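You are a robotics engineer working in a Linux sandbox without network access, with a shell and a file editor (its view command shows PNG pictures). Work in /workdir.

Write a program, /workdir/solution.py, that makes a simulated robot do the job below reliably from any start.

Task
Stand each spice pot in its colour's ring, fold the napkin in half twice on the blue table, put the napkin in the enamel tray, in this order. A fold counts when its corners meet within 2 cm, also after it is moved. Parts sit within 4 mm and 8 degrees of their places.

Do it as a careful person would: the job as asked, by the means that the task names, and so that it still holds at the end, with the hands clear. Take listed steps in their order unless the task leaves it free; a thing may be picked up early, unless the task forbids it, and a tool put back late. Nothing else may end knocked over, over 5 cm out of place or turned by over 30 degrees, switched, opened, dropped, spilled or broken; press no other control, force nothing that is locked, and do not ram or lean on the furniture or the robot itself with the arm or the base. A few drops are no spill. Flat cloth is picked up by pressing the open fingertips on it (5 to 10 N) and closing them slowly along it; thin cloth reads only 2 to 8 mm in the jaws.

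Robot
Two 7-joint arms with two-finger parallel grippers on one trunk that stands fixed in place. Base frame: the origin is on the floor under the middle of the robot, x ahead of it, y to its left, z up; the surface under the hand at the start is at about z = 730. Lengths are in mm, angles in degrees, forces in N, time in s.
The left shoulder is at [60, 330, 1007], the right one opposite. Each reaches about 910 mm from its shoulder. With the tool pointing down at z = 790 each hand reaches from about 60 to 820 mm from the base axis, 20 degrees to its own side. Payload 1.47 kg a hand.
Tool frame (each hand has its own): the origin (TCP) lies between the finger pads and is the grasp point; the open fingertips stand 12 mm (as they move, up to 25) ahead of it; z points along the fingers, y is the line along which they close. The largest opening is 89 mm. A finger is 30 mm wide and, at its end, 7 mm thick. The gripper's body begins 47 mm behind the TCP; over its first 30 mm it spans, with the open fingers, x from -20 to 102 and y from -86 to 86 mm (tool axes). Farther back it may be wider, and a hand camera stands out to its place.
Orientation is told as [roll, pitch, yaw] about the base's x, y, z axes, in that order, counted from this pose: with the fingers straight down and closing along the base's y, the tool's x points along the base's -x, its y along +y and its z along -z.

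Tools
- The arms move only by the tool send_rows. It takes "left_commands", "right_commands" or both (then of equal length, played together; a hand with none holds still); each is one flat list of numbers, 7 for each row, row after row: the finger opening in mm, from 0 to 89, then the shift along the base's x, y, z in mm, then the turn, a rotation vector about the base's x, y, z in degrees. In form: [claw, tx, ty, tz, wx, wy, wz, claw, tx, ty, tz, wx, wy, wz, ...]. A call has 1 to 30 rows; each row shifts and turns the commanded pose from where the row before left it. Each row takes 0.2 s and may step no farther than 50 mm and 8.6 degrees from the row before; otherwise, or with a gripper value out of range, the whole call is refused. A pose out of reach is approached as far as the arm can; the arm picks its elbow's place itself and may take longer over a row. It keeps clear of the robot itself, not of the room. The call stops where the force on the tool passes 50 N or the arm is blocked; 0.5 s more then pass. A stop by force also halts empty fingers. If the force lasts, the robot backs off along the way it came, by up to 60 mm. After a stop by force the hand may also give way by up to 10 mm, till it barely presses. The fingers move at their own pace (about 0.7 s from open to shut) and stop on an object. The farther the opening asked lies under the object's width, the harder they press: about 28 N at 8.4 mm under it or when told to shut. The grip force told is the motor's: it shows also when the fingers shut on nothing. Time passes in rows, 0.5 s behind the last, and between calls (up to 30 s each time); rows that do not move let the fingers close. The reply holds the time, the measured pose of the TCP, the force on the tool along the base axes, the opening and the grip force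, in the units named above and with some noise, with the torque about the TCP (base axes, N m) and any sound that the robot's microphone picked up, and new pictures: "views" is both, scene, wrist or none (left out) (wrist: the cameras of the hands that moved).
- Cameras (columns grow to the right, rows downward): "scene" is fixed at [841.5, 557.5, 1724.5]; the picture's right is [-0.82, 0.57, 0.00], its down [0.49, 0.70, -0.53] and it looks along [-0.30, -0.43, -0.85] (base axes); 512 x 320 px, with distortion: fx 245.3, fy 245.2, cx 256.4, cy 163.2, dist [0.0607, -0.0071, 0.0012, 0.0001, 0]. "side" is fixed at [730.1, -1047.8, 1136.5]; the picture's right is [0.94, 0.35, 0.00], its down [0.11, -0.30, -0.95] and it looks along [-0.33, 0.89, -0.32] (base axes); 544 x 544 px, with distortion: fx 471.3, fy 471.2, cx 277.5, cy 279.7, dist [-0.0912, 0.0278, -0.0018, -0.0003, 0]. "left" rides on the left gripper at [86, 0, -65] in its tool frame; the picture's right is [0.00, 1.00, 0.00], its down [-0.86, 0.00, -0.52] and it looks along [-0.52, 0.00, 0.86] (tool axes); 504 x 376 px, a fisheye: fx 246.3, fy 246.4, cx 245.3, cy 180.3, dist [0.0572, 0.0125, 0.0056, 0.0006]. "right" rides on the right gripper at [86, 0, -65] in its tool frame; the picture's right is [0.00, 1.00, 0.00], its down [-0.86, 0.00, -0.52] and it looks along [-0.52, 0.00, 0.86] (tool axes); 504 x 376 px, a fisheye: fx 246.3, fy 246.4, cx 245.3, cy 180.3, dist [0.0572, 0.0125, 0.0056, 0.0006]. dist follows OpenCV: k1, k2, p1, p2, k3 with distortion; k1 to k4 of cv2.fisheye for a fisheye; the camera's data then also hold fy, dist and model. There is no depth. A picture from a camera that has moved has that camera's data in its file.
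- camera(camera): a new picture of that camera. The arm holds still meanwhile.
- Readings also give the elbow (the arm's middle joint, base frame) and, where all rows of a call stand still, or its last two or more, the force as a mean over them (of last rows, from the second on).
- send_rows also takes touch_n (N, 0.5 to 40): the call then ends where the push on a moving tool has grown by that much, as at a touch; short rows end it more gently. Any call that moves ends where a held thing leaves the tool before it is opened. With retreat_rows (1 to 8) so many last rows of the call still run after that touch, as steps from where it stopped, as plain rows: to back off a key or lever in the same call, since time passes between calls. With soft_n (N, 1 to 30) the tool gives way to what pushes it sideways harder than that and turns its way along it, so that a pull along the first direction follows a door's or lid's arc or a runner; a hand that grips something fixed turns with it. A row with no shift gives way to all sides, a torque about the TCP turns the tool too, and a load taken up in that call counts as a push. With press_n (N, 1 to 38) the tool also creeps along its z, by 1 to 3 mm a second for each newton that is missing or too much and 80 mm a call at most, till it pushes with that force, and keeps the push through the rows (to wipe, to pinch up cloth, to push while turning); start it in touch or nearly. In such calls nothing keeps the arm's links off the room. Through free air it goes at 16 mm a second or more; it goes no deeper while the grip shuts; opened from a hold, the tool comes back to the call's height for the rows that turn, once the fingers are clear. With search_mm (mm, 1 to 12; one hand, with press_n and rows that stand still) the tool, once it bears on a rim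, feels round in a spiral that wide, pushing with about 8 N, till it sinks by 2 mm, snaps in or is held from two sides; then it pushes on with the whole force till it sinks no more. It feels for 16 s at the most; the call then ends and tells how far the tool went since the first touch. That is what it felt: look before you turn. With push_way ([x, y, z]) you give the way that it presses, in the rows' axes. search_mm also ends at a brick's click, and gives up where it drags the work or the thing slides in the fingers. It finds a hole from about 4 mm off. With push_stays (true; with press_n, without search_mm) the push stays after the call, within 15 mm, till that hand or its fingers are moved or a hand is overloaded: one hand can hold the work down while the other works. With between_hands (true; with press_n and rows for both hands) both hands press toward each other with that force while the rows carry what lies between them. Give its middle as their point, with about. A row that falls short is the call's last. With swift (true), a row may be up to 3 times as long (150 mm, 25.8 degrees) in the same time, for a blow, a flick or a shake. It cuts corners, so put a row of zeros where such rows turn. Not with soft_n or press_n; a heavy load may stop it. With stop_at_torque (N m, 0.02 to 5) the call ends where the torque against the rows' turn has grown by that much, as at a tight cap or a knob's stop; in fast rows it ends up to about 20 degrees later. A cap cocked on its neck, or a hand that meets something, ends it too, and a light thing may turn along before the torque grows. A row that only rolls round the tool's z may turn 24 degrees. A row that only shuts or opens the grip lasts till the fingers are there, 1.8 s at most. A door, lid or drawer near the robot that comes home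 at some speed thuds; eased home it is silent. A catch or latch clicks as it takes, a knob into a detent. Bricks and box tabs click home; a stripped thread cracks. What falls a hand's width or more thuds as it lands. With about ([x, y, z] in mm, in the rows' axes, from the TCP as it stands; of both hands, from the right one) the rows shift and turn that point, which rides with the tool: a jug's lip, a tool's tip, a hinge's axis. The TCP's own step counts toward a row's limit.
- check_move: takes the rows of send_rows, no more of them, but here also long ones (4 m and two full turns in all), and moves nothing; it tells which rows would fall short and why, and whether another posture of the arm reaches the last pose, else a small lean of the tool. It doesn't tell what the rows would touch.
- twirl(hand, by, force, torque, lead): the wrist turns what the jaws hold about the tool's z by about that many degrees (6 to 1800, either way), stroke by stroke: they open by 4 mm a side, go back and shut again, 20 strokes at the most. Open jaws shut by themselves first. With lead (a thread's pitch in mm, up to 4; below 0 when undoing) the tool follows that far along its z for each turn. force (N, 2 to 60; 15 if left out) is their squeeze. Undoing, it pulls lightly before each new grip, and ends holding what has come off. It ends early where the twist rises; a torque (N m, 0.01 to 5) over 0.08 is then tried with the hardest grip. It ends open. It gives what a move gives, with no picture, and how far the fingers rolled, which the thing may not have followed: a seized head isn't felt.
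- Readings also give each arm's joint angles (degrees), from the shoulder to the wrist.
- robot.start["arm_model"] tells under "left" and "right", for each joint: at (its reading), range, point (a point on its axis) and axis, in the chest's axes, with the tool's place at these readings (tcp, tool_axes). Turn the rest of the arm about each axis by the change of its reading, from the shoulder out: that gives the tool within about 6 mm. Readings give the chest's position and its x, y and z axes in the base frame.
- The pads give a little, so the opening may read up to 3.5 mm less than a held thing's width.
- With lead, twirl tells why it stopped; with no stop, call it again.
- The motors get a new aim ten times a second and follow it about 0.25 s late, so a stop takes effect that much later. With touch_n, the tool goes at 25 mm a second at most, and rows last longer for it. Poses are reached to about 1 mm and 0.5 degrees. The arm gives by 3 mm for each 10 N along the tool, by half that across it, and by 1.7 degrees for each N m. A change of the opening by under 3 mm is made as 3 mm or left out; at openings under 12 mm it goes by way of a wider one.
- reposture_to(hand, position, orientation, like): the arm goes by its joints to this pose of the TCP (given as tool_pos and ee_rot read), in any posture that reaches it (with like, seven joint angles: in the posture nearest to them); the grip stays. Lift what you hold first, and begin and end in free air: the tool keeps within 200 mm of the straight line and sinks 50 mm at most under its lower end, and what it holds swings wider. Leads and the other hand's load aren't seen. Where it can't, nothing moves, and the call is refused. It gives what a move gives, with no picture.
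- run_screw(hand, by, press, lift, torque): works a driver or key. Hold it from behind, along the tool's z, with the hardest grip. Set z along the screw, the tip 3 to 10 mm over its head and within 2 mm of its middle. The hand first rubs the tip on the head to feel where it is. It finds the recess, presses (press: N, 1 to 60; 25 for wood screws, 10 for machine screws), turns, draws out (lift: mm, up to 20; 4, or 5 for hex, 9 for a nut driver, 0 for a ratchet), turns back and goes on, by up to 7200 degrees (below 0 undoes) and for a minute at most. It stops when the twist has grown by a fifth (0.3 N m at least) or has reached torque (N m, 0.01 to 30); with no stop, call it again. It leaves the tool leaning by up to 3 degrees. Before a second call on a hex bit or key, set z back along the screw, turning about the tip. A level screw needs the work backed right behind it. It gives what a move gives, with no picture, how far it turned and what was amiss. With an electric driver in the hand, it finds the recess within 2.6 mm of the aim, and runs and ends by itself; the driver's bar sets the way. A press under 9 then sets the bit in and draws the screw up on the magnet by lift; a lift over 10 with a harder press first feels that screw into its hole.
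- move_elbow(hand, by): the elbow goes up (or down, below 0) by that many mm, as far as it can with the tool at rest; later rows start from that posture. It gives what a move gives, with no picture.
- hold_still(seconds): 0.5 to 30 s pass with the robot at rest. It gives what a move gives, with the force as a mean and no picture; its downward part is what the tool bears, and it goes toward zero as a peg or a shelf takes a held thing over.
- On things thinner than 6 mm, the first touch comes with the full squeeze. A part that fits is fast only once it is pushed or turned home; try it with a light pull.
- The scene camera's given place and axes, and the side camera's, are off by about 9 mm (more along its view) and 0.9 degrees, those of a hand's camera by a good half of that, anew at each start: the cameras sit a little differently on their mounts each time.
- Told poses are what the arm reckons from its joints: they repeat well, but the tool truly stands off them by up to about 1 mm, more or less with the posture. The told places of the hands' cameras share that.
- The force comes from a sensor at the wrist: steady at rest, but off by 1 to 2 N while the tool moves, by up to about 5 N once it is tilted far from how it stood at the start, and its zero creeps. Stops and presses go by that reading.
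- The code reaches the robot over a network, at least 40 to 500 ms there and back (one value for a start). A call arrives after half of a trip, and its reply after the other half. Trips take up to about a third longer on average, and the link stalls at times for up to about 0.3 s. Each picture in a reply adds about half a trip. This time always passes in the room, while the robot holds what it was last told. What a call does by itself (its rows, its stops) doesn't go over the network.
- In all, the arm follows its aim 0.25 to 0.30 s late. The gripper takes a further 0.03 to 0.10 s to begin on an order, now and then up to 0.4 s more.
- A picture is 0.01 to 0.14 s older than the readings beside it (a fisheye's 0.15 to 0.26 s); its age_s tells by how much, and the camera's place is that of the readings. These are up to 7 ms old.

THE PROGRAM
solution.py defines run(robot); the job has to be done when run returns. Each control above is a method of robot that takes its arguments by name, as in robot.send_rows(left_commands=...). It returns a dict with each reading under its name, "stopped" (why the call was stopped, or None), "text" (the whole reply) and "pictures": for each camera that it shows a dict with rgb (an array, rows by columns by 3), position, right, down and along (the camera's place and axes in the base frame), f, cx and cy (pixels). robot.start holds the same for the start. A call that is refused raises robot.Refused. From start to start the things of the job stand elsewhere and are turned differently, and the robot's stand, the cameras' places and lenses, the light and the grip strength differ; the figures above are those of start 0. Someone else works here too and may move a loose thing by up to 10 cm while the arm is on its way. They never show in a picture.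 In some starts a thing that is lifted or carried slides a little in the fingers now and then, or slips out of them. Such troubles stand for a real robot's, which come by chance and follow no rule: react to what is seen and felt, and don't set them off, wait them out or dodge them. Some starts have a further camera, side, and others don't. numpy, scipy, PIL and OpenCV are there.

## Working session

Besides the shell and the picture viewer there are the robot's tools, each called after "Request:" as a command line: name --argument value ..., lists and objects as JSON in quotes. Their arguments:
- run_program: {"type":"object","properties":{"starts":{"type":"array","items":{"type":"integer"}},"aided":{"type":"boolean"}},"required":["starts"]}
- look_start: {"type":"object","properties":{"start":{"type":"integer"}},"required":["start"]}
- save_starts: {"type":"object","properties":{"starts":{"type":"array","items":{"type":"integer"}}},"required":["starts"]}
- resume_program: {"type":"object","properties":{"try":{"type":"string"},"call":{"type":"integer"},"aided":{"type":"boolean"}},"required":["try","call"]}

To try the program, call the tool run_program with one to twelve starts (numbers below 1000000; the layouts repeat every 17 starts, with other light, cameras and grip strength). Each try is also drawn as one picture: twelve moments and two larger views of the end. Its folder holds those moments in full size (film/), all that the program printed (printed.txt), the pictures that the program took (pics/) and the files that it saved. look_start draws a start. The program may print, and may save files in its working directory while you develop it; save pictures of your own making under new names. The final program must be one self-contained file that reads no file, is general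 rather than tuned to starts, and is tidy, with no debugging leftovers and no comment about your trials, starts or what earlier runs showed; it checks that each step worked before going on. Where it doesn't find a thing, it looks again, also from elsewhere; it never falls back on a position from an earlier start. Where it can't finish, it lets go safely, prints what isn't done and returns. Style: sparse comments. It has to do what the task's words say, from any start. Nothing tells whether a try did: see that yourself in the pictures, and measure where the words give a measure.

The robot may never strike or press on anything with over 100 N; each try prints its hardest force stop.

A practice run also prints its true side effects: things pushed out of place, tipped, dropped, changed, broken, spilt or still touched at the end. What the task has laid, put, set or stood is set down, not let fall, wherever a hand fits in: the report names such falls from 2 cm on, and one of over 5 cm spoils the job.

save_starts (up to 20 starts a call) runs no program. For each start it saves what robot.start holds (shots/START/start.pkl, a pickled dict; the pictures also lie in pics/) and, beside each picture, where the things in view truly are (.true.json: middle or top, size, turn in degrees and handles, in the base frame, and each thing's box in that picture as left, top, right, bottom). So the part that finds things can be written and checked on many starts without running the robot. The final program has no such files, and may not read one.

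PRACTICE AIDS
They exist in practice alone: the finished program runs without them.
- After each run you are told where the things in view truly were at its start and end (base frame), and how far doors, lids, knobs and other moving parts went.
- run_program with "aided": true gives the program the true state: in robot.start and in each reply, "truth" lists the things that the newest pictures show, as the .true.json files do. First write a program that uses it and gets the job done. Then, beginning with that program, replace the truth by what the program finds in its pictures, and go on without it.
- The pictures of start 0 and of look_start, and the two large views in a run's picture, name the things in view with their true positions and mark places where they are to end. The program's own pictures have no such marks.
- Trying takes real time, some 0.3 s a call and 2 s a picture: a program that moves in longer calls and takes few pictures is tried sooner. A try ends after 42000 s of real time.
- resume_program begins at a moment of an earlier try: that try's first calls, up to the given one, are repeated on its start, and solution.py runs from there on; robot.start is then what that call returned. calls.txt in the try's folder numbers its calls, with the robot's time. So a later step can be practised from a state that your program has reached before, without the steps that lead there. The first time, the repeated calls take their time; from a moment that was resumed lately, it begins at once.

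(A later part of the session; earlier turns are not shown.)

```bash
cd /workdir; cat m3_pots.py m4_spices.py solution.py spy.py
```

```text
POT_RADIUS, POT_HEIGHT = 15, 56
STAND, RING, RING_TOP, SEAT = 77, 18.5, TABLE + 26, TABLE + 11


def pot_outline(view, centre, axis):
    """Points on a pot's outline in the picture, and their outward normals."""
    first = unit(np.cross(axis, [1, 2, 3]))
    rim = centre + POT_RADIUS * circle(36) @ [first, np.cross(axis, first)]
    ends = view.pixels(np.vstack([rim + axis * POT_HEIGHT / 2, rim - axis * POT_HEIGHT / 2]))
    hull = cv2.convexHull(np.float32(ends))[:, 0]
    hull = np.vstack([hull, hull[:1]])
    run = np.r_[0, np.cumsum(np.linalg.norm(np.diff(hull, axis=0), axis=1))]
    points = np.stack([np.interp(np.linspace(0, run[-1], 48, endpoint=False), run, hull[:, k]) for k in (0, 1)], 1)
    normals = (np.roll(points, -1, 0) - np.roll(points, 1, 0))[:, ::-1] * [1, -1]
    return points, normals / np.linalg.norm(normals, axis=1, keepdims=True)


def match_pot(view, colour, centre, axis, reach):
    """How well a pot of this colour and axis fits within `reach` of `centre`, and where."""
    scale = view.focal[0] / norm(centre - view.place)
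    points, normals = pot_outline(view, centre, axis)
    shifts = grid(reach * scale, max(reach * scale / 10, 1)).reshape(-1, 1, 2)
    inner, outer = [points + shifts + side * normals * max(2.2, 2.5 * scale) for side in (-1, 1)]
    contrast = np.minimum(np.linalg.norm(sample(view.tint, inner) - sample(view.tint, outer), axis=-1) / 0.2, 1)
    own = view.paint(colour)
    scores = (contrast * (0.25 + 0.75 * sample(own, inner)) * (1 - sample(own, outer)) * sample(view.clear, inner)).mean(1)
    moved = at(view.ground(view.pixels(centre) + shifts[scores.argmax(), 0], centre[2]), centre[2])
    return scores.max(), moved


def settle_pot(view, centre, axis):
    for _ in range(2):
        centre = at(view.ground(view.pixels(centre) + view.snap(*pot_outline(view, centre, axis)), centre[2]), centre[2])
    return centre


def pot_spots(view, colour, z):
    """Middles of the pot-sized patches of this colour."""
    places = view.place[:2] + grid(1.3 * (view.place[2] - z), 2)
    patch = view.read(view.paint(colour), places, z)
    depth = 2 * ndi.distance_transform_edt(cv2.GaussianBlur(patch, (0, 0), 1) > 0.5)
    labels, count = ndi.label(depth > 4)
    peaks = ndi.maximum_position(depth, labels, range(1, count + 1))
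    return [places[p] for p in sorted(peaks, key=lambda p: -depth[p]) if 6 < depth[p] < 22][:8]


def rings_at(pose):
    """The rings' middles for the stand's x, y and turn."""
    return pose[:2] + np.vstack([[0, 0], 54 * way(pose[2] + np.arange(7) * 360 / 7).T])


def best_pose(maps, places, turns):
    """The stand's pose at which the rings' maps sum highest, and their mean there."""
    best, step, size = (-1, None), places[1, 0, 0] - places[0, 0, 0], len(places)
    maps = [np.pad(m, 40) for m in maps]
    for angle in turns:
        starts = 40 + np.int32(np.round(rings_at(np.array([0, 0, angle])) / step))
        total = sum(m[i:i + size, j:j + size] for m, (i, j) in zip(maps, starts)) / len(maps)
        if total.max() > best[0]:
            best = total.max(), np.r_[places.reshape(-1, 2)[total.argmax()], angle]
    return best


def ring_points(view, middles):
    """Points on the crests of the rings near these middles, and how clear each is."""
    spokes, steps = circle(32), np.arange(-3.5, 3.6, 0.25)
    lines = middles[:, None, None] + spokes[:, None] * (RING + steps[:, None])
    light = view.read(cv2.GaussianBlur(view.image.max(-1), (0, 0), 0.6), lines, RING_TOP)
    height = light.max(-1) - np.maximum(light[..., 0], light[..., -1])
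    crest = np.maximum(light - (light.max(-1) - 0.5 * height - 1e-3)[..., None], 0)
    points = middles[:, None] + spokes * (RING + crest @ steps / crest.sum(-1))[..., None]
    return points, np.minimum(height / 25, 1) * view.sees(points, RING_TOP)


def settle_stand(view, pose, weights=np.ones(8)):
    for _ in range(3):
        points, clear = ring_points(view, rings_at(pose))
        misses = lambda p: np.r_[((np.linalg.norm(points - rings_at(p)[:, None], axis=-1) - RING) * clear * weights[:, None]).ravel(),
                                 0.1 * (p - pose)]
        pose = least_squares(misses, pose, loss="cauchy", f_scale=0.4).x
    return pose


def empty_stand(view):
    """The empty stand's pose, its white ring the first of the outer ones, and its rings' colours; or None."""
    places = view.place[:2] + grid(1.7 * (view.place[2] - RING_TOP), 2)
    light = view.read(np.log(view.image.max(-1) + 8), places, RING_TOP)
    crest = spot_filter(RING, 2, 2)
    ridge = cv2.filter2D(light, -1, crest) - np.maximum(*[cv2.filter2D(light, -1, spot_filter(r, 2, 2)) for r in (12, 24.5)])
    score, pose = best_pose([np.clip(ridge, 0, 0.15) * view.sees(places, RING_TOP)] * 8, places, np.arange(0, 51, 3))
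    if score < 0.06 or not view.sees(pose[:2] + 76 * circle(12), RING_TOP).all():
        return None
    pose = settle_stand(view, pose)
    tints = np.median(view.read(view.tint, rings_at(pose)[:, None] + RING * circle(24), RING_TOP), 1)
    _, order = linear_sum_assignment(((tints[:, None] - list(COLOURS.values())) ** 2).sum(-1))
    colours = [NAMES[k] for k in order]
    first = max(colours.index("white"), 1)
    return pose + [0, 0, (first - 1) * 360 / 7], colours[:1] + colours[first:] + colours[1:first]


def calibrate(views, poses, fixed=None):
    """A camera's mount, the stand's pose and the worst view's misfit, from views of the empty stand."""
    values = np.r_[np.zeros(6), poses[0] if fixed is None else fixed]
    for _ in range(2):
        crests = [ring_points(view, rings_at(pose)) for view, pose in zip(views, poses)]
        pixels = [v.pixels(np.insert(points, 2, RING_TOP, -1)) for v, (points, _) in zip(views, crests)]

        def misses(values):
            middles, out = rings_at(values[6:] if fixed is None else fixed)[:, None], []
            for view, pixel, (_, clear) in zip(views, pixels, crests):
                view.aim(values[:6])
                out.append((np.linalg.norm(view.ground(pixel, RING_TOP) - middles, axis=-1) - RING) * clear)
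            return np.r_[np.arcsinh(np.ravel(out)), values[:3] * 0.5, values[3:6] * 6]

        values = least_squares(misses, values).x
        poses = [values[6:]] * len(views)
        errors = misses(values)[:-6].reshape(len(views), -1)
    return values[:6], values[6:], np.sqrt((errors ** 2).mean(1)).max()


def find_stand(view, colours, filled):
    """The stand's pose by the colours of its rings and of the pots in them, or None."""
    places = view.place[:2] + grid(1.5 * (view.place[2] - RING_TOP), 2)
    maps = [cv2.filter2D(view.read(view.paint(c), places, z), -1, spot_filter(*shape, 2)) for c in colours
            for z, shape in [(SEAT + POT_HEIGHT, (0, 12)) if c in filled else (RING_TOP, (RING, 2))]]
    score, pose = best_pose(maps, places, range(0, 360, 3))
    return pose if score > 0.45 else None


def find_pot(view, colour, allowed):
    """The best fit of an upright pot of this colour at an allowed place: its score and middle."""
    best = 0, None
    for spot in filter(allowed, pot_spots(view, colour, TABLE + POT_HEIGHT)):
        _, centre = match_pot(view, colour, at(spot, TABLE + POT_HEIGHT / 2), UP, 20)
        best = max(best, match_pot(view, colour, centre, UP, 6), key=lambda fit: fit[0])
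    return best
GRIP = POT_HEIGHT - 8
SURVEY = [(430, -250), (700, -250), (700, -580), (400, -580), (430, 50), (700, 50)]


class Spices:
    """The right hand stands the pots in their rings."""

    def __init__(self, rig, eyes):
        self.rig, self.eyes = rig, eyes
        self.stand, self.colours, self.filled, self.spots = None, None, set(), {}

    def sight_stand(self):
        for spot in SURVEY:
            view = self.eyes.look("right", at(spot, TABLE), 360)
            found = view and empty_stand(view)
            if found:
                self.stand, self.colours = found
                return
        raise Trouble("the spice stand was not found")

    def views_of_stand(self, hand, looks):
        views = filter(None, (self.eyes.look(hand, at(self.stand, RING_TOP), *look) for look in looks))
        return [(view, found[0]) for view in views if (found := empty_stand(view))]

    def calibrate(self):
        """Finds the stand, and from several views of it how the cameras truly sit on the hands."""
        rig, eyes = self.rig, self.eyes
        for _ in range(3):
            rig.rest("left")
            self.sight_stand()
            seen = self.views_of_stand("right", [(300, -50, 28), (190, -125, 17), (190, -35, 17), (190, 55, 17),
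                                                 (210, 135, 17), (300, 40, 5)])
            if len(seen) < 3:
                continue
            eyes.mount["right"], self.stand, misfit = calibrate(*zip(*seen))
            print("   ## cal", len(seen), eyes.mount["right"], self.stand, misfit)
            rig.rest("right")
            seen = self.views_of_stand("left", [(330, 0, 5), (260, 0, 25), (330, -70, 19), (330, 70, 19)])
            if misfit < 0.55 and seen:
                eyes.mount["left"], _, misfit = calibrate(*zip(*seen), fixed=self.stand)
                print("   ## cal", len(seen), eyes.mount["left"], misfit)
                if misfit < 0.8:
                    return rig.rest("left")
        raise Trouble("the cameras could not be checked against the spice stand")

    def loose(self, spot):
        return norm(spot - self.stand[:2]) > STAND + 8 and self.eyes.room(spot, small=90) > 0

    def survey(self, colours):
        """Looks over the table till pots of all these colours are seen."""
        best, views = dict.fromkeys(colours, (0.3, None)), []
        for count, spot in enumerate(SURVEY):
            if count >= 4 and all(centre is not None for _, centre in best.values()):
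                break
            if view := self.eyes.look("right", at(spot, TABLE), 360):
                self.eyes.chart(view)
                for colour in colours:
                    best[colour] = max(best[colour], find_pot(view, colour, self.loose), key=lambda fit: fit[0])
        print("   ## survey", {c: (round(float(s), 2), None if p is None else p[:2].round().tolist()) for c, (s, p) in best.items()})
        self.spots.update({c: centre[:2] for c, (_, centre) in best.items() if centre is not None})

    def approach(self, colour):
        """The heading and lean of the hand that leave its fingers most room round this pot."""
        spot, out = self.spots[colour], self.rig.bearing("right", self.spots[colour])
        others = np.array([s for c, s in self.spots.items() if c != colour] + [[0, 0]])
        choices = []
        for twist in range(-90, 91, 15):
            fingers = spot + np.array([[x, y] for x in (-15, 0, 15) for y in (-36, -25, 25, 36)]) @ [way(out + twist), way(out + twist + 90)]
            room = min(np.linalg.norm(fingers[:, None] - others, axis=-1).min() - POT_RADIUS, self.eyes.room(fingers, 70).min() + 5, 18)
            choices += [(abs(twist) / 30 + abs(lean) / 3 - room, out + twist, lean) for lean in (0, 10, 20, 30, 40)]
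        for _, angle, lean in sorted(choices):
            if self.rig.flies("right", at(spot, TABLE + GRIP), facing(angle, lean)):
                return angle, lean
        raise Trouble(f"the {colour} pot is out of reach")

    def take(self, colour):
        """Picks the pot up; gives the hand's lean."""
        rig = self.rig
        for _ in range(4):
            angle, lean = self.approach(colour)
            guess, axes = self.spots[colour], facing(angle, lean)
            need(rig.fly("right", at(guess - 30 * way(angle), TABLE + 130), axes), f"the hand could not get over the {colour} pot")
            view = self.eyes.view("right")
            score, centre = find_pot(view, colour, self.loose)
            if score < 0.4:
                print("   ## not seen", colour, score)
                self.survey([colour])
                continue
            self.spots[colour] = spot = settle_pot(view, centre, UP)[:2]
            print("   ## pot", colour, spot, round(score, 2), angle, lean)
            if norm(spot - guess) > 12:
                continue
            rig.move({"right": [(at(spot, TABLE + z), axes, 48) for z in (115, 90)]})
            if rig.go("right", at(spot, TABLE + GRIP), touch_n=4):
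                rig.grip(["right"], 20)
                if 25 < rig.gap("right") < 33:
                    need(rig.rise(["right"], HIGH), f"the {colour} pot slipped from the fingers")
                    return lean
            rig.grip(["right"], 48)
            rig.rise(["right"], HIGH)
            rig.grip(["right"], OPEN)
        raise Trouble(f"the {colour} pot could not be picked up")

    def carry(self, spot, angle, lean):
        """Takes the held pot over `spot`, upright, the wrist turning through its middle."""
        rig = self.rig
        middle = (rig.place("right")[:2] + spot) / 2
        twists = [wrap(a - rig.bearing("right", p)) for a, p in ((heading(rig.axes("right")[:, 0]), rig.place("right")), (angle, spot))]
        return rig.move({"right": [(at(middle, HIGH), facing(rig.bearing("right", middle) + np.mean(twists), lean)),
                                   (at(spot, HIGH), facing(angle, lean))]}, step=35)

    def put(self, colour, lean):
        rig, index = self.rig, self.colours.index(colour)
        for _ in range(4):
            ring, out = rings_at(self.stand)[index], rig.bearing("right", self.stand)
            angle = out + (wrap(heading(ring - self.stand[:2]) + 90 - out, 180) if index else 0)
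            need(self.carry(ring - (55 - lean) * way(angle), angle, lean), f"the {colour} pot slipped from the fingers")
            view = self.eyes.view("right")
            pose = find_stand(view, self.colours, self.filled)
            need(pose is not None, "the spice stand is not where it was")
            self.stand = settle_stand(view, pose, np.array([(c not in self.filled) * (1 + (c == colour)) for c in self.colours]))
            print("   ## stand", self.stand, pose)
            if norm(rings_at(self.stand)[index] - ring) < 10:
                break
        ring = rings_at(self.stand)[index]
        need(rig.move({"right": [(at(ring, z + GRIP),) for z in (SEAT + POT_HEIGHT + 15, RING_TOP + 8)]}, step=25), "slipped")
        rig.go("right", at(ring, SEAT + GRIP - 4), touch_n=3)
        if rig.place("right")[2] > SEAT + GRIP + 6:
            print("   ## rim")
            rig.rows({"right": [[20, *STILL]] * 3}, press_n=8, search_mm=5, push_way=[0, 0, -1])
        print("   ## depth", rig.place("right")[2] - SEAT - GRIP)
        rig.grip(["right"], 40)
        rig.rise(["right"], HIGH)
        rig.grip(["right"], OPEN)
        self.filled.add(colour)
        del self.spots[colour]
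import sys; sys.path.insert(0,'/workdir')
from spy import *
def run(robot):
    S=Spy(robot); g=Rig(S); e=Eyes(g); sp=Spices(g,e)
    sp.calibrate(); sp.survey(list(COLOURS))
    for c in ['purple','black','blue','green','red','orange','yellow','white']:
        print('   ## ---',c)
        try: sp.put(c,sp.take(c))
        except Trouble as t:
            print('   ## TROUBLE',t); S.camera(camera='right'); g.rise(['right'],HIGH); g.grip(['right'],OPEN); e.look('right',at(g.place('right'),TABLE),300)
    e.look('right',at(sp.stand,TABLE),260,0,8)
import sys,time,glob,json,numpy as np
src=''.join(open(f).read()+'\n\n' for f in sorted(glob.glob('/workdir/m[0-9]_*.py')))
exec(compile(src,'lib','exec'))
np.set_printoptions(precision=1,suppress=True,linewidth=200)
class Spy:
    def __init__(s,robot,path='log.txt'):
        s.r=robot; s.start=robot.start; s.Refused=robot.Refused; s.T={}; s.take(robot.start); sys.stdout=open(path,'w',buffering=1); s.n=0; s.t0=time.time(); s.k=0; s.watch=False; s.joints=False
    def take(s,r):
        for t in r.get('truth',[]): s.T[t['name']]=t
    def __getattr__(s,name):
        f=getattr(s.r,name)
        def call(**kw):
            t=time.time(); s.n+=1
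            if s.watch and name=='send_rows': kw['views']='scene'
            try: r=f(**kw)
            except s.Refused as e: print(s.n,name,'REFUSED',str(e)[:200]); raise
            s.take(r)
            if r.get('pictures') and s.T and kw.get('views')!='scene':
                s.k+=1; import pickle; pickle.dump({'pics':r['pictures'],'truth':dict(s.T),'n':s.n},open(f'shot{s.k:03d}.pkl','wb'))
            if 'left_tool_pos' in r:
                hs=[h for h in('left','right') if h+'_commands' in kw or kw.get('hand')==h]
                o=' '.join(f'{k}={v}' for k,v in kw.items() if k in('press_n','touch_n','search_mm'))
                print(s.n,name[:4],o,f"{time.time()-t:.0f}s t{r['t']:.0f}",(r['stopped'] or '')[:60],*[f"|{h[0]} {np.round(r[h+'_tool_pos']).astype(int)} y{r[h+'_ee_rot'][2]:.0f} F{np.round(r[h+'_contact_force']).astype(int)} gap{r[h+'_finger_gap']} g{r[h+'_gripper_force']:.0f}"+(f" q{np.round(r[h+'_joint angles']).astype(int)} e{r[h+'_elbow'][1]:.0f}" if name!='send_rows' or s.joints else '') for h in hs])
                for l in r['text'].split('\n'):
                    if not l.startswith(('stopped in','t:','left_','right_','chest','left joints','right joints')): print('     >',l[:200])
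                if s.watch and name=='send_rows': print('      W',np.array(s.T['napkin']['own_corners']).astype(int).tolist())
            else: print(s.n,name,kw)
            return r
        return call
    def nap(s,tag=''):
        t=s.T['napkin']; C=np.array(t['own_corners']); D=np.linalg.norm(C[:,None]-C,axis=2)
        print('   NAP',tag,f'#{s.n}',C.astype(int).tolist(),t['lies_open'],t['top_z'],'d',[int(D[a,b]) for a,b in((0,1),(1,2),(2,3),(3,0),(0,2),(1,3))]); return C
    def offs(s,pairs,tag=''):
        C=np.array(s.T['napkin']['own_corners']); print('   ## offs',tag,f'#{s.n}',[(C[a]-C[b]).round().astype(int).tolist() for a,b in pairs],'max',round(np.linalg.norm(C[:,None]-C,axis=2).max()))
def variant(vs):
    k=int(open('/workdir/q.txt').read()); open('/workdir/q.txt','w').write(str(k+1)); v=vs[k%len(vs)]; print('   ## variant',v); return v
def shot(g,c,z=1060):
    g.rest('right'); g.rise(['left']); g.grip(['left'],88); a=0 if c[0]<480 else 130
    if not g.swing('left',at(np.array(c)+way(a)*150,z),facing(a)): print('   ## look failed')
    return g.robot.camera(camera='left')['pictures']['left']
def ttray(S):
    t=S.T['linen tray']; return Tray(t['top'][:2],t['yaw']-360*(t['yaw']>90))
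```

```bash
cd /workdir; cat m5_cloth.py full_aided.py lat.py ds.py vv.py oo.sh last.sh wr.py wx.py orth.py; cat t8.py
```

```text
NAPKIN = 340
TRAY = 118
RIM = TABLE + 24
STILL = [0] * 6
ELBOW = 140
ASTRAY = "a hand could not get over the napkin"


class Cloth:
    """Two-handed work on the napkin. Pairs of points list the left hand's first."""

    def __init__(self, rig):
        self.rig = rig

    def holds(self):
        return all(0.8 < self.rig.gap(h) < 16 for h in HANDS)

    def span(self):
        return norm(self.fingertips("left") - self.fingertips("right"))

    def middle(self):
        return (self.fingertips("left") + self.fingertips("right")) / 2

    def fingertips(self, hand):
        return (self.rig.place(hand) + self.rig.axes(hand)[:, 2] * reach_of_tips(0))[:2]

    def hover(self, spots, angles, opening):
        """Both hands come to stand over their spots."""
        rig, z = self.rig, TABLE + 110
        rig.rise(HANDS)
        if any(norm(self.fingertips(h) - s) > 90 or abs(wrap(heading(rig.axes(h)[:, 0]) - a)) > 45
               for h, s, a in zip(HANDS, spots, angles)):
            if abs(wrap(angles[0])) < 45:
                self.line_up(spots, angles, z + 30)
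            else:
                if norm(rig.place("right")[:2] - spots[0]) < 260:
                    rig.rest("right")
                for hand, spot, angle in zip(HANDS, spots, angles):
                    need(rig.swing(hand, *rig.reaching(hand, spot + [0, 30 * SIDE[hand]], z + 30, angle)[:2]), ASTRAY)
        need(rig.move({h: [rig.reaching(h, s, z, a, opening)] for h, s, a in zip(HANDS, spots, angles)}), ASTRAY)

    def line_up(self, spots, angles, z):
        """One hand behind the other: the left elbow must stand outward to pass over the right wrist."""
        rig = self.rig
        rig.rest("right")
        need(rig.swing("left", *tips(spots[0], z, angles[0])[:2], elbow=ELBOW), ASTRAY)
        need(rig.swing("right", *tips([spots[1][0], min(spots[1][1] - 200, -100)], z, angles[1])[:2], wrist=-100), ASTRAY)

    def close(self, pose, opening, floor, force):
        """Presses the open fingertips down and shuts them slowly; pose(k, width) is hand k's pose."""
        rig = self.rig
        above = {h: [(pose(k, opening)[0] + UP * (floor + d), pose(k, opening)[1], opening) for d in (40, 3)]
                 for k, h in enumerate(HANDS)}
        need(rig.move(above), "the fingers could not be set on the napkin")
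        rig.rows({h: [[opening, *STILL]] * 4 for h in HANDS}, press_n=force)
        widths = np.linspace(opening, 16, int(round((opening - 16) / 6)) + 1)
        rows = {h: [] for h in HANDS}
        for k, hand in enumerate(HANDS):
            for wide, narrow in zip(widths, widths[1:]):
                (p, R, _), (q, Q, _) = pose(k, wide), pose(k, narrow)
                rows[hand].append([narrow, *(q - p), *Rotation.from_matrix(Q @ R.T).as_rotvec(degrees=True)])
            drift = (pose(k, 10)[0] - pose(k, 16)[0]) * [1, 1, 0]
            rows[hand] += [[0, *drift, 0, 0, 0]] * 2 + [[0, *STILL]] * 6
        rig.rows(rows, press_n=force)
        need(self.holds(), "a pinch caught no cloth")

    def pinch(self, spots, inward, opening=46, floor=TABLE + 1, lean=0, force=8):
        """Both fingers of each hand stand on the cloth and close along `inward`."""
        angles = [heading(across(n) * np.sign(across(n) @ (s - np.mean(spots, 0)))) for s, n in zip(spots, inward)]
        self.hover(spots, angles, opening)
        self.close(lambda k, width: tips(spots[k], width / 2 * np.sin(np.radians(lean)), angles[k], width,
                                         lean, heading(inward[k])), opening, floor, force)

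    def scoop(self, ends, inward, layers, deep, side=12):
        """One finger pins the cloth `deep` inside its edge, the other brings the edge in from outside."""
        along = unit(ends[0] - ends[1])
        pins = [end - SIDE[h] * side * along + deep * inward for h, end in zip(HANDS, ends)]
        angles, opening, step = [heading(along), heading(-along)], deep + 11, 0.45 + 0.6 * layers

        def pose(k, width):
            lean = np.degrees(np.arcsin(step / (max(width, 16) + 7)))
            return tips(pins[k] - inward * width / 2, step / 2, angles[k], width, lean, heading(inward))

        self.hover([p - inward * opening / 2 for p in pins], angles, opening)
        self.close(pose, opening, TABLE + 1, 9)

    def abreast(self, hand, span, middle, z, angle, opening=0):
        """A hand's pose, `angle` being the heading from the right hand to the left."""
        return self.rig.reaching(hand, middle + SIDE[hand] * span / 2 * way(angle), z, angle + 90 - 90 * SIDE[hand], opening)

    def travel(self, path, span, step):
        return self.rig.move({h: [self.abreast(h, span, *stop) for stop in path] for h in HANDS}, step=step)

    def carry(self, path, span, step=25):
        moved = self.travel(path, span, step)
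        need(self.holds(), "the napkin slipped from the fingers")
        need(moved, "the hands were stopped while carrying the napkin")

    def tauten(self):
        apart = at(unit(self.fingertips("left") - self.fingertips("right")), 0) * 3
        count = int(np.clip((NAPKIN - self.span()) / 6, 1, 30))
        self.rig.rows({h: [[0, *(SIDE[h] * apart), 0, 0, 0]] * count for h in HANDS}, touch_n=2)
        need(self.holds(), "the napkin slipped from the fingers")
        return self.span() - 3

    def lay(self, end, forward, length):
        """Hangs the held edge out taut and draws the cloth down along x, until the hands are low over `end`."""
        start, ahead = end - [forward * (length + 15), 0], np.array([forward, 0.0])
        self.carry([(start - 20 * ahead, TABLE + length + 26, 90)], self.span(), step=45)
        span = self.tauten()
        stops = [(-25, length + 4), (30, length - 24), (length - 25, 40), (length + 22, 30)]
        self.carry([(start + s * ahead, TABLE + z, 90) for s, z in stops], span, step=35)
        return span

    def drop_edge(self, end, forward, span):
        """Lets go of an edge that was laid down turned over."""
        rig = self.rig
        self.carry([(end + [15 * forward, 0], TABLE + 12, 90)], span)
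        rig.grip(HANDS, 50)
        rig.move({h: [(rig.place(h) + [20 * forward, 0, 60],)] for h in HANDS})

    def smooth_edge(self, end, forward, span):
        """Lets go of an edge by undoing its pinches on the table."""
        rig = self.rig
        self.carry([(end, TABLE + 2, 90)], span, step=10)
        rig.rows({h: [[0, *STILL]] * 3 for h in HANDS}, press_n=8)
        widths = [0, *range(12, 43, 6)]
        rig.rows({h: [[b, forward * (b - a) / 2, SIDE[h] * (b - a) / 6, reach_of_tips(b) - reach_of_tips(a), 0, 0, 0]
                      for a, b in zip(widths, widths[1:])] + [[widths[-1], *STILL]] for h in HANDS}, press_n=8)
        rig.rows({h: [[widths[-1], 0, 0, dz, 0, 0, 0] for dz in (10, 30, 30)] for h in HANDS})

    def iron(self, ends, inward, shifts, seconds):
        """Presses the ends of an edge flat and draws them along the table by `shifts`."""
        rig, along = self.rig, unit(ends[0] - ends[1])
        spots = [end - SIDE[h] * 14 * along + 21 * inward for h, end in zip(HANDS, ends)]
        angles = [heading(along), heading(-along)]
        self.hover(spots, angles, 24)
        need(rig.move({h: [tips(s, TABLE + z, a, 24) for z in (40, 6)] for h, s, a in zip(HANDS, spots, angles)}), ASTRAY)
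        rig.rows({h: [[24, *STILL]] * 5 for h in HANDS}, press_n=12)
        rig.rows({h: [[24, *(shift / 6), 0, 0, 0, 0]] * 6 + [[24, *STILL]] * int(5 * seconds)
                  for h, shift in zip(HANDS, shifts)}, press_n=12)
        rig.rows({h: [[24, 0, 0, dz, 0, 0, 0] for dz in (10, 40, 40)] for h in HANDS})

    def fold(self, ends, goal, layers, deep=44, side=12):
        """Turns the edge between `ends` over, to lie between the points of `goal`."""
        start, finish = np.mean(ends, 0), np.mean(goal, 0)
        held, along = unit(ends[0] - ends[1]), unit(goal[0] - goal[1])
        self.scoop(ends, across(held) * np.sign(across(held) @ (finish - start)), layers, deep, side)
        ahead, radius, span = unit(finish - start), norm(finish - start) / 2 - deep, self.span()
        first, last = heading(held), heading(held) + wrap(heading(along) - heading(held))
        arc = [((start + finish) / 2 + ahead * radius * s, TABLE + 1 + radius * z, first + (last - first) * (s + 1) / 2)
               for s, z in ((-0.95, 0.16), (-0.75, 0.43), (-0.3, 0.72), (0.25, 0.72), (0.65, 0.45))]
        self.carry(arc[:2], span)
        if layers == 1:
            span = self.tauten()
        ahead = across(along) * np.sign(across(along) @ ahead)
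        landing = finish if layers == 1 else goal[1] + along * (side + span / 2)
        landing, low = landing - ahead * (deep - 14), TABLE + 3 + 3 * layers
        down = [(landing - ahead * s, low + z, last) for s, z in ((22, 24), (4, 10), (0, 0))]
        self.carry(arc[2:] + down[:1], span)
        self.carry(down[1:], span, step=12)
        self.stroke_out(landing, ahead, span, last, low)

    def stroke_out(self, landing, ahead, span, angle, low, back=34, wide=78, force=8):
        """Lets go of a turned edge; one finger then pins the cloth while the other strokes the edge out."""
        rig = self.rig
        self.travel([(landing + ahead * width / 2, low, angle, width) for width in (12, 24)], span, 12)
        self.travel([(landing + ahead * s, low + z, angle, 24) for s, z in ((12, 36), (-back, 36), (-back, 0))], span, 20)
        rig.rows({h: [[24, *STILL]] * 4 for h in HANDS}, press_n=force)
        widths = np.arange(24, wide + 1, 6)
        rig.rows({h: [[b, *(ahead * (b - a) / 2), reach_of_tips(b) - reach_of_tips(a), 0, 0, 0]
                      for a, b in zip(widths, widths[1:])] + [[wide, *STILL]] * 10 for h in HANDS}, press_n=force)
        rig.rows({h: [[wide, 0, 0, dz, 0, 0, 0] for dz in (10, 30, 40)] for h in HANDS})

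    def drag_in(self, ends, inward, tray, deep=40):
        """Takes the folded napkin by its last crease and draws it over the rim, its corners trailing."""
        rig = self.rig
        self.scoop(ends, inward, 3.5, deep, side=14)
        start, span, ahead, first = self.middle(), self.span(), tray.toward(-inward), heading(ends[0] - ends[1])
        last = first + wrap(heading(ahead) - heading(-inward))
        self.carry([(start - inward * 10, TABLE + 15, first), (start - inward * 45, RIM + 18, first)]
                   + [(tray.centre + ahead * s, RIM + z, last) for s, z in ((-60, 18), (0, 11), (40, -4), (58, -12))],
                   span, step=12)
        rig.rows({h: [[width, *(ahead * 5), 0, 0, 0, 0] for width in (10, 20, 30)] + [[30, 0, 0, 25, 0, 0, 0]] * 3
                  for h in HANDS})

    def press(self, hand, spot, angle, floor, seconds):
        rig = self.rig
        rig.rise([hand])
        need(rig.swing(hand, *tips(spot, TABLE + 110, angle)[:2]), "a hand could not get over the napkin")
        rig.move({hand: [tips(spot, floor + z, angle, 24) for z in (40, 6)]}, step=25)
        rig.rows({hand: [[24, *STILL]] * int(5 * seconds)}, press_n=18)
        rig.go(hand, rig.place(hand) + 80 * UP, step=25)


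class Tray:
    """Its middle, and the heading from the wall that the left hand takes toward that middle."""

    def __init__(self, centre, angle):
        self.centre, self.angle = np.asarray(centre, float), angle

    def toward(self, direction):
        return way(heading(direction) - wrap(heading(direction) - self.angle, 90))

    def handle(self, z, opening=None):
        return at(self.centre - (TRAY - 1.5) * way(self.angle), z), facing(self.angle + 90), opening


def slide(rig, tray, path):
    """The left hand takes the tray by a wall and slides it through the poses of `path`."""
    z = RIM + 14
    rig.rise(["left"])
    need(rig.swing("left", *tray.handle(z + 110)[:2]), "the hand could not get over the tray")
    need(rig.move({"left": [tray.handle(z + 32, 24)]}) and rig.move({"left": [tray.handle(z)]}, touch_n=6),
         "the fingers did not get round the tray's wall")
    rig.grip(["left"], 0)
    moved = 1.5 < rig.gap("left") < 9 and rig.move({"left": [p.handle(z + 0.5) for p in path]}, step=20)
    rig.grip(["left"], 24)
    rig.rise(["left"])
    need(moved, "the tray did not follow the hand")
import sys; sys.path.insert(0,'/workdir')
from spy import *
def run(robot):
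    S=Spy(robot); g=Rig(S); cl=Cloth(g); t=S.T['blue table']['top']; xn,cy=t[0]-430,t[1]; sy=S.T['spice stand']['centre'][1]
    near=max(250,xn+25); home=ttray(S); pick=Tray([xn+140,min(385,cy+515)],-180)
    yc=max(sy+77+45+170,min(35,cy+155)); print('   ## plan',xn,cy,near,yc,pick.centre)
    def see(tag,c): shot(g,c); return S.nap(tag)[:,:2]
    see('home',home.centre)
    mid=Tray([max((home.centre[0]+pick.centre[0])/2,xn+180),min((home.centre[1]+pick.centre[1])/2,cy+470)],(home.angle-180)/2-10)
    slide(g,home,[mid,pick]); C=see('pick',pick.centre); T=ttray(S); c=T.centre; u=way(T.angle); v=across(u)
    cl.pinch([c+77*u+max((C[1]-c)@v+14,-92)*v,c+77*u+min((C[2]-c)@v-14,92)*v],[-u,-u],42,735,lean=3,force=9)
    m=cl.middle(); w=cl.span(); y1=min(yc,c[1]-118-175); y1=max(y1,sy+77+200)
    cl.carry([(m,815,90)],w,45); cl.carry([(m+[20,-40],980,90),(m+[30,-140],1060,90)],w+50,45)
    end=np.array([near+315,y1]); w=cl.lay(end,1,300); cl.drop_edge(end,1,w); C=see('cycle1',[near+170,yc])
    if c[1]<yc+170+118+30:
        park=Tray([c[0],yc+170+118+35],-180); slide(g,T,[park]); C=see('parked',[near+170,yc]); T=ttray(S)
    for k,(i,j) in enumerate([(0,3),(1,2),(0,3)]):
        a,b=(2*i-j)%4,(2*j-i)%4; n=across(unit(C[i]-C[j])); n=n*np.sign(n@(C[a]-C[i])); inn=[unit(unit(C[a]-C[i])+n),unit(unit(C[b]-C[j])+n)]
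        sp=[p+across(m)*np.sign(across(m)@(q-p))*10+m*31 for p,q,m in((C[i],C[j],inn[0]),(C[j],C[i],inn[1]))]
        cl.pinch(sp,inn); d=-1 if n[0]>0 else 1; phi=heading(sp[0]-sp[1]); m=cl.middle(); w=cl.span()-10
        end=np.array([near+(53 if d<0 else 300),yc]); cl.carry([(m,780,phi),((m+end-[d*309,0])/2,930,(phi+90)/2)],w,45)
        w=cl.lay(end,d,294); cl.smooth_edge(end,d,w); C=see(f'cycle{k+2}',[near+170,yc])
        if S.T['napkin']['lies_open']>=.96 and min(norm(C[q]-C[q-1]) for q in range(4))>315: break
    e=unit(C[0]-C[3]); S.watch=True; cl.iron([C[1],C[2]],across(e),[e*((C[0]-C[1])@e+2),e*((C[3]-C[2])@e-2)],2); C=S.nap('ironed')[:,:2]
    cl.fold([C[1],C[2]],[C[0],C[3]],1); S.watch=False; C=see('fold1',[near+85,yc]); S.offs([(1,0),(2,3)],'fold1')
    e=across(unit(C[3]-C[0])); a=(C[0]+C[1])/2; S.watch=True; cl.iron([a+e*166,a],-across(e),[e*0,e*0],2); C=S.nap('ironed')[:,:2]
    e=across(unit(C[3]-C[0])); a=(C[0]+C[1])/2; a[1]=min(C[0,1],C[1,1])+3; b=(C[2]+C[3])/2-[0,5]
    cl.fold([a+e*166,a],[b+e*166,b],2); S.watch=False; M=(a+b)/2; C=see('fold2',M+[85,-85]); P=[(0,3),(1,3),(2,3)]; S.offs(P,'fold2')
    n=-across(e); dock=Tray(M+e*85-n*(118+28),heading(e)-180); slide(g,T,[dock]); C=see('docked',M+[85,30]); S.offs(P,'docked'); T=ttray(S)
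    S.watch=True; cl.drag_in([M+e*168,M],n,T); S.watch=False; C=see('in',T.centre); S.offs(P,'in')
    cl.press('left',C.mean(0)+e*10-n*20,heading(e),736,5); C=see('pressed',T.centre); S.offs(P,'pressed')
    slide(g,ttray(S),[mid,home]); C=see('home',home.centre); S.offs(P,'home')
import numpy as np, cv2
from scipy import ndimage as ndi
from cam import *
def top_view(pic,x0,x1,y0,y1,z=731,res=1.0):
    X,Y=np.meshgrid(np.arange(x0,x1,res),np.arange(y0,y1,res),indexing='ij')
    uv=project(pic,np.stack([X,Y,np.full_like(X,z)],-1)).astype(np.float32)
    return cv2.remap(pic['rgb'].astype(np.float32),uv[...,0],uv[...,1],cv2.INTER_CUBIC).clip(0,255)
def cloth_mask(im):
    L=np.log(cv2.GaussianBlur(im,(0,0),1.0)+6)
    rb=L[...,0]-L[...,2]; rg=L[...,0]-L[...,1]; gb=L[...,1]-L[...,2]
    red=(rg>0.4)&(gb<0.25)
    red=ndi.binary_opening(red,iterations=2)
    near=cv2.dilate(red.astype(np.uint8),cv2.getStructuringElement(cv2.MORPH_ELLIPSE,(33,33)))>0
    m=near&(rb>-0.08)&(im.sum(-1)>150)&(gb<0.25)
    m=ndi.binary_fill_holes(ndi.binary_opening(m,iterations=1))
    lab,n=ndi.label(m); k=1+np.argmax(ndi.sum(red,lab,range(1,n+1)))
    return lab==k,rg
def cells(mask,rg):
    w=mask.astype(np.float32); loc=cv2.GaussianBlur(rg*w,(0,0),12)/(cv2.GaussianBlur(w,(0,0),12)+1e-6)
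    c=ndi.binary_opening(mask&(rg>0.85*loc),iterations=2)
    lab,n=ndi.label(c); out=[]
    for k,s in enumerate(ndi.find_objects(lab)):
        P=np.argwhere(lab[s]==k+1)+[s[0].start,s[1].start]
        if not 350<len(P)<1500: continue
        (cx,cy),(a,b),ang=cv2.minAreaRect(P.astype(np.float32))
        if min(a,b)<13 or max(a,b)>46: continue
        out.append((*P.mean(0),np.radians(ang),len(P)/((a+1)*(b+1)),len(P)))
    return np.array(out)
def lattice(C,pitch=40):
    P=C[:,:2]; best={}; used=set()
    for s in np.argsort(-C[:,3]):
        if s in used: continue
        u=pitch*np.array([np.cos(C[s,2]),np.sin(C[s,2])]); G={(0,0):s}; B={(0,0):np.array([u,[-u[1],u[0]]])}; todo=[(0,0)]
        while todo:
            ij=todo.pop(0)
            for ax,sg in((0,1),(0,-1),(1,1),(1,-1)):
                nb=(ij[0]+sg*(ax==0),ij[1]+sg*(ax==1))
                if nb in G: continue
                d=np.linalg.norm(P-(P[G[ij]]+sg*B[ij][ax]),axis=1); k=int(d.argmin())
                if d[k]>11 or k in G.values(): continue
                G[nb]=k; b=B[ij].copy(); v=sg*(P[k]-P[G[ij]])+b[ax]; b[ax]=pitch*v/np.linalg.norm(v); B[nb]=b; todo.append(nb)
        used|=set(G.values())
        if len(G)>len(best): best=G
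    return {ij:P[k] for ij,k in best.items()}
from spy import *
import pickle
from mont import mont
def shots(pat='runs/076*'):
    for r in sorted(glob.glob(pat)):
        out=[]
        for f in sorted(glob.glob(r+'/shot*.pkl')):
            d=pickle.load(open(f,'rb'))
            for h,p in d['pics'].items():
                if h in HANDS: out.append((h,p,d['truth']))
        yield r.split('/')[-1],out
POTN=['salt','pepper','chilli','turmeric','coriander','cumin','ginger','cloves']
import glob,sys,subprocess
from cam import *; from mont import mont
d=subprocess.check_output('./last.sh',shell=True).decode().strip().split('_start')[0]
n=int(sys.argv[1]); half=float(sys.argv[2]) if len(sys.argv)>2 else 230; px=int(sys.argv[3]) if len(sys.argv)>3 else 400
from lat import cloth_mask, top_view
ims=[]
for r in sorted(glob.glob(d+'_start*')):
    fs=sorted(glob.glob(r+'/pics/*left.png')+glob.glob(r+'/pics/*right.png'),key=lambda f:int(f.split('/')[-1].split('_')[0]))
    fs=[f for f in fs if not f.split('/')[-1].startswith('000')][-n:]
    for f in fs:
        p=loadpic(f)
        try:
            m,_=cloth_mask(top_view(p,150,850,-350,650,731,1.0)); q=np.argwhere(m); c=(q.min(0)+q.max(0))/2+[150,-350]
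        except Exception: c=[450,50]
        im=ortho(p,c[0]-half,c[0]+half,c[1]-half,c[1]+half,731,2*half/px); cv2.putText(im,r.split('/')[-1]+' '+f.split('/')[-1][:-4],(5,15),0,0.5,(255,255,0),1); ims.append(im)
mont(ims,'v/m.png',min(len(ims),int(sys.argv[4]) if len(sys.argv)>4 else 4))
n=$(./last.sh | sed 's/_start.*//'); for d in ${n}_start*; do echo "== ${d##*/}"; grep -E "${1:-NAP (hang|free)|span|gaps|>|REF|Error|##}" $d/log.txt | cut -c1-170; done
ls -d /workdir/runs/* | tail -1
import glob,sys,subprocess,cv2,numpy as np
from mont import mont
from PIL import Image
d=subprocess.check_output('./last.sh',shell=True).decode().strip()
n=int(sys.argv[1]); cols=int(sys.argv[2]) if len(sys.argv)>2 else 4
fs=sorted(glob.glob(d+'/pics/*left.png')+glob.glob(d+'/pics/*right.png'),key=lambda f:(int(f.split('/')[-1].split('_')[0]),f))[-n:]
ims=[]
for f in fs:
    im=np.array(Image.open(f).convert('RGB'))[60:340,105:385].copy(); cv2.putText(im,f.split('/')[-1][:-4],(5,15),0,0.5,(255,255,0),1); ims.append(im)
mont(ims,'v/w.png',cols)
import sys,os,cv2,numpy as np
n=int(sys.argv[1]); os.system(f'python3 wr.py {n} 4; python3 vv.py 1 {sys.argv[2] if len(sys.argv)>2 else 150} 560')
w,b=cv2.imread('v/w.png'),cv2.imread('v/m.png'); H=max(len(w),560)
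o=np.zeros((H,w.shape[1]+560,3),np.uint8); o[:len(w),:w.shape[1]]=w; o[:560,w.shape[1]:]=b[:560,:560]; cv2.imwrite('v/x.png',o)
import sys; from cam import *; from mont import mont
x,y,r=map(float,sys.argv[1:4]); res=2*r/480
ims=[]
for f in sys.argv[4:]:
    im=ortho(loadpic(f),x-r,x+r,y-r,y+r,731,res)
    for k in range(0,480,int(round(50/res))): cv2.line(im,(k,0),(k,8),(0,0,0),1); cv2.line(im,(0,k),(8,k),(0,0,0),1)
    cv2.putText(im,f.split('/')[-1][:-4],(10,25),0,0.5,(255,255,0),1); ims.append(im)
mont(ims,'/workdir/v/m.png',min(4,len(ims)))
from ds import *
CN=dict(zip(POTN,['white','black','red','yellow','green','blue','orange','purple']))
def cal(sh):
    T=sh[-1][2]; S=[]; V={}
    for k,(h,p,_) in enumerate(sh):
        if h!='right': continue
        v=V[k]=View(p,np.zeros(6),88.5)
        for n,c in CN.items():
            true=np.array(T[n+' pot']['centre'])
            if v.sees(true+np.c_[circle(8)*25,np.zeros(8)]).all() and norm(true[:2]-v.place[:2])<1.3*(v.place[2]-786):
                sc,m=match_pot(v,c,true,UP,20); sc,m=match_pot(v,c,m,UP,6)
                if sc>.35: m=settle_pot(v,m,UP); S.append((v,n,758,v.pixels(m)))
    mount,P,e=calibrate(S); return mount,P,V,T
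def zoom(v,c,r,Z,pts=()):
    M=np.array([[Z,0,r*Z-c[0]*Z],[0,Z,r*Z-c[1]*Z]],float); im=cv2.warpAffine(v.picture['rgb'],M,(int(2*r*Z),)*2,flags=cv2.INTER_CUBIC)
    for q in pts: cv2.circle(im,tuple(np.int32((q@M[:,:2].T+M[:,2])*16)),16,(255,255,0),-1,cv2.LINE_AA,4)
    return im
if __name__=='__main__':
  ims=[]
  for name,sh in shots():
    if name[-3:] not in('102','108','110'): continue
    mount,P,V,T=cal(sh); print(name,mount)
    for k,n in((5,'salt'),(6,'pepper'),(7,'cumin')):
        m=at(P[n],758); ims.append(zoom(V[k],V[k].pixels(m),45,4,pot_outline(V[k],m,UP)[0]))
    ims.append(zoom(V[4],V[4].pixels(np.array(T['spice stand']['centre'])),80,2.25))
  mont(ims,'v/m.png',4)
```

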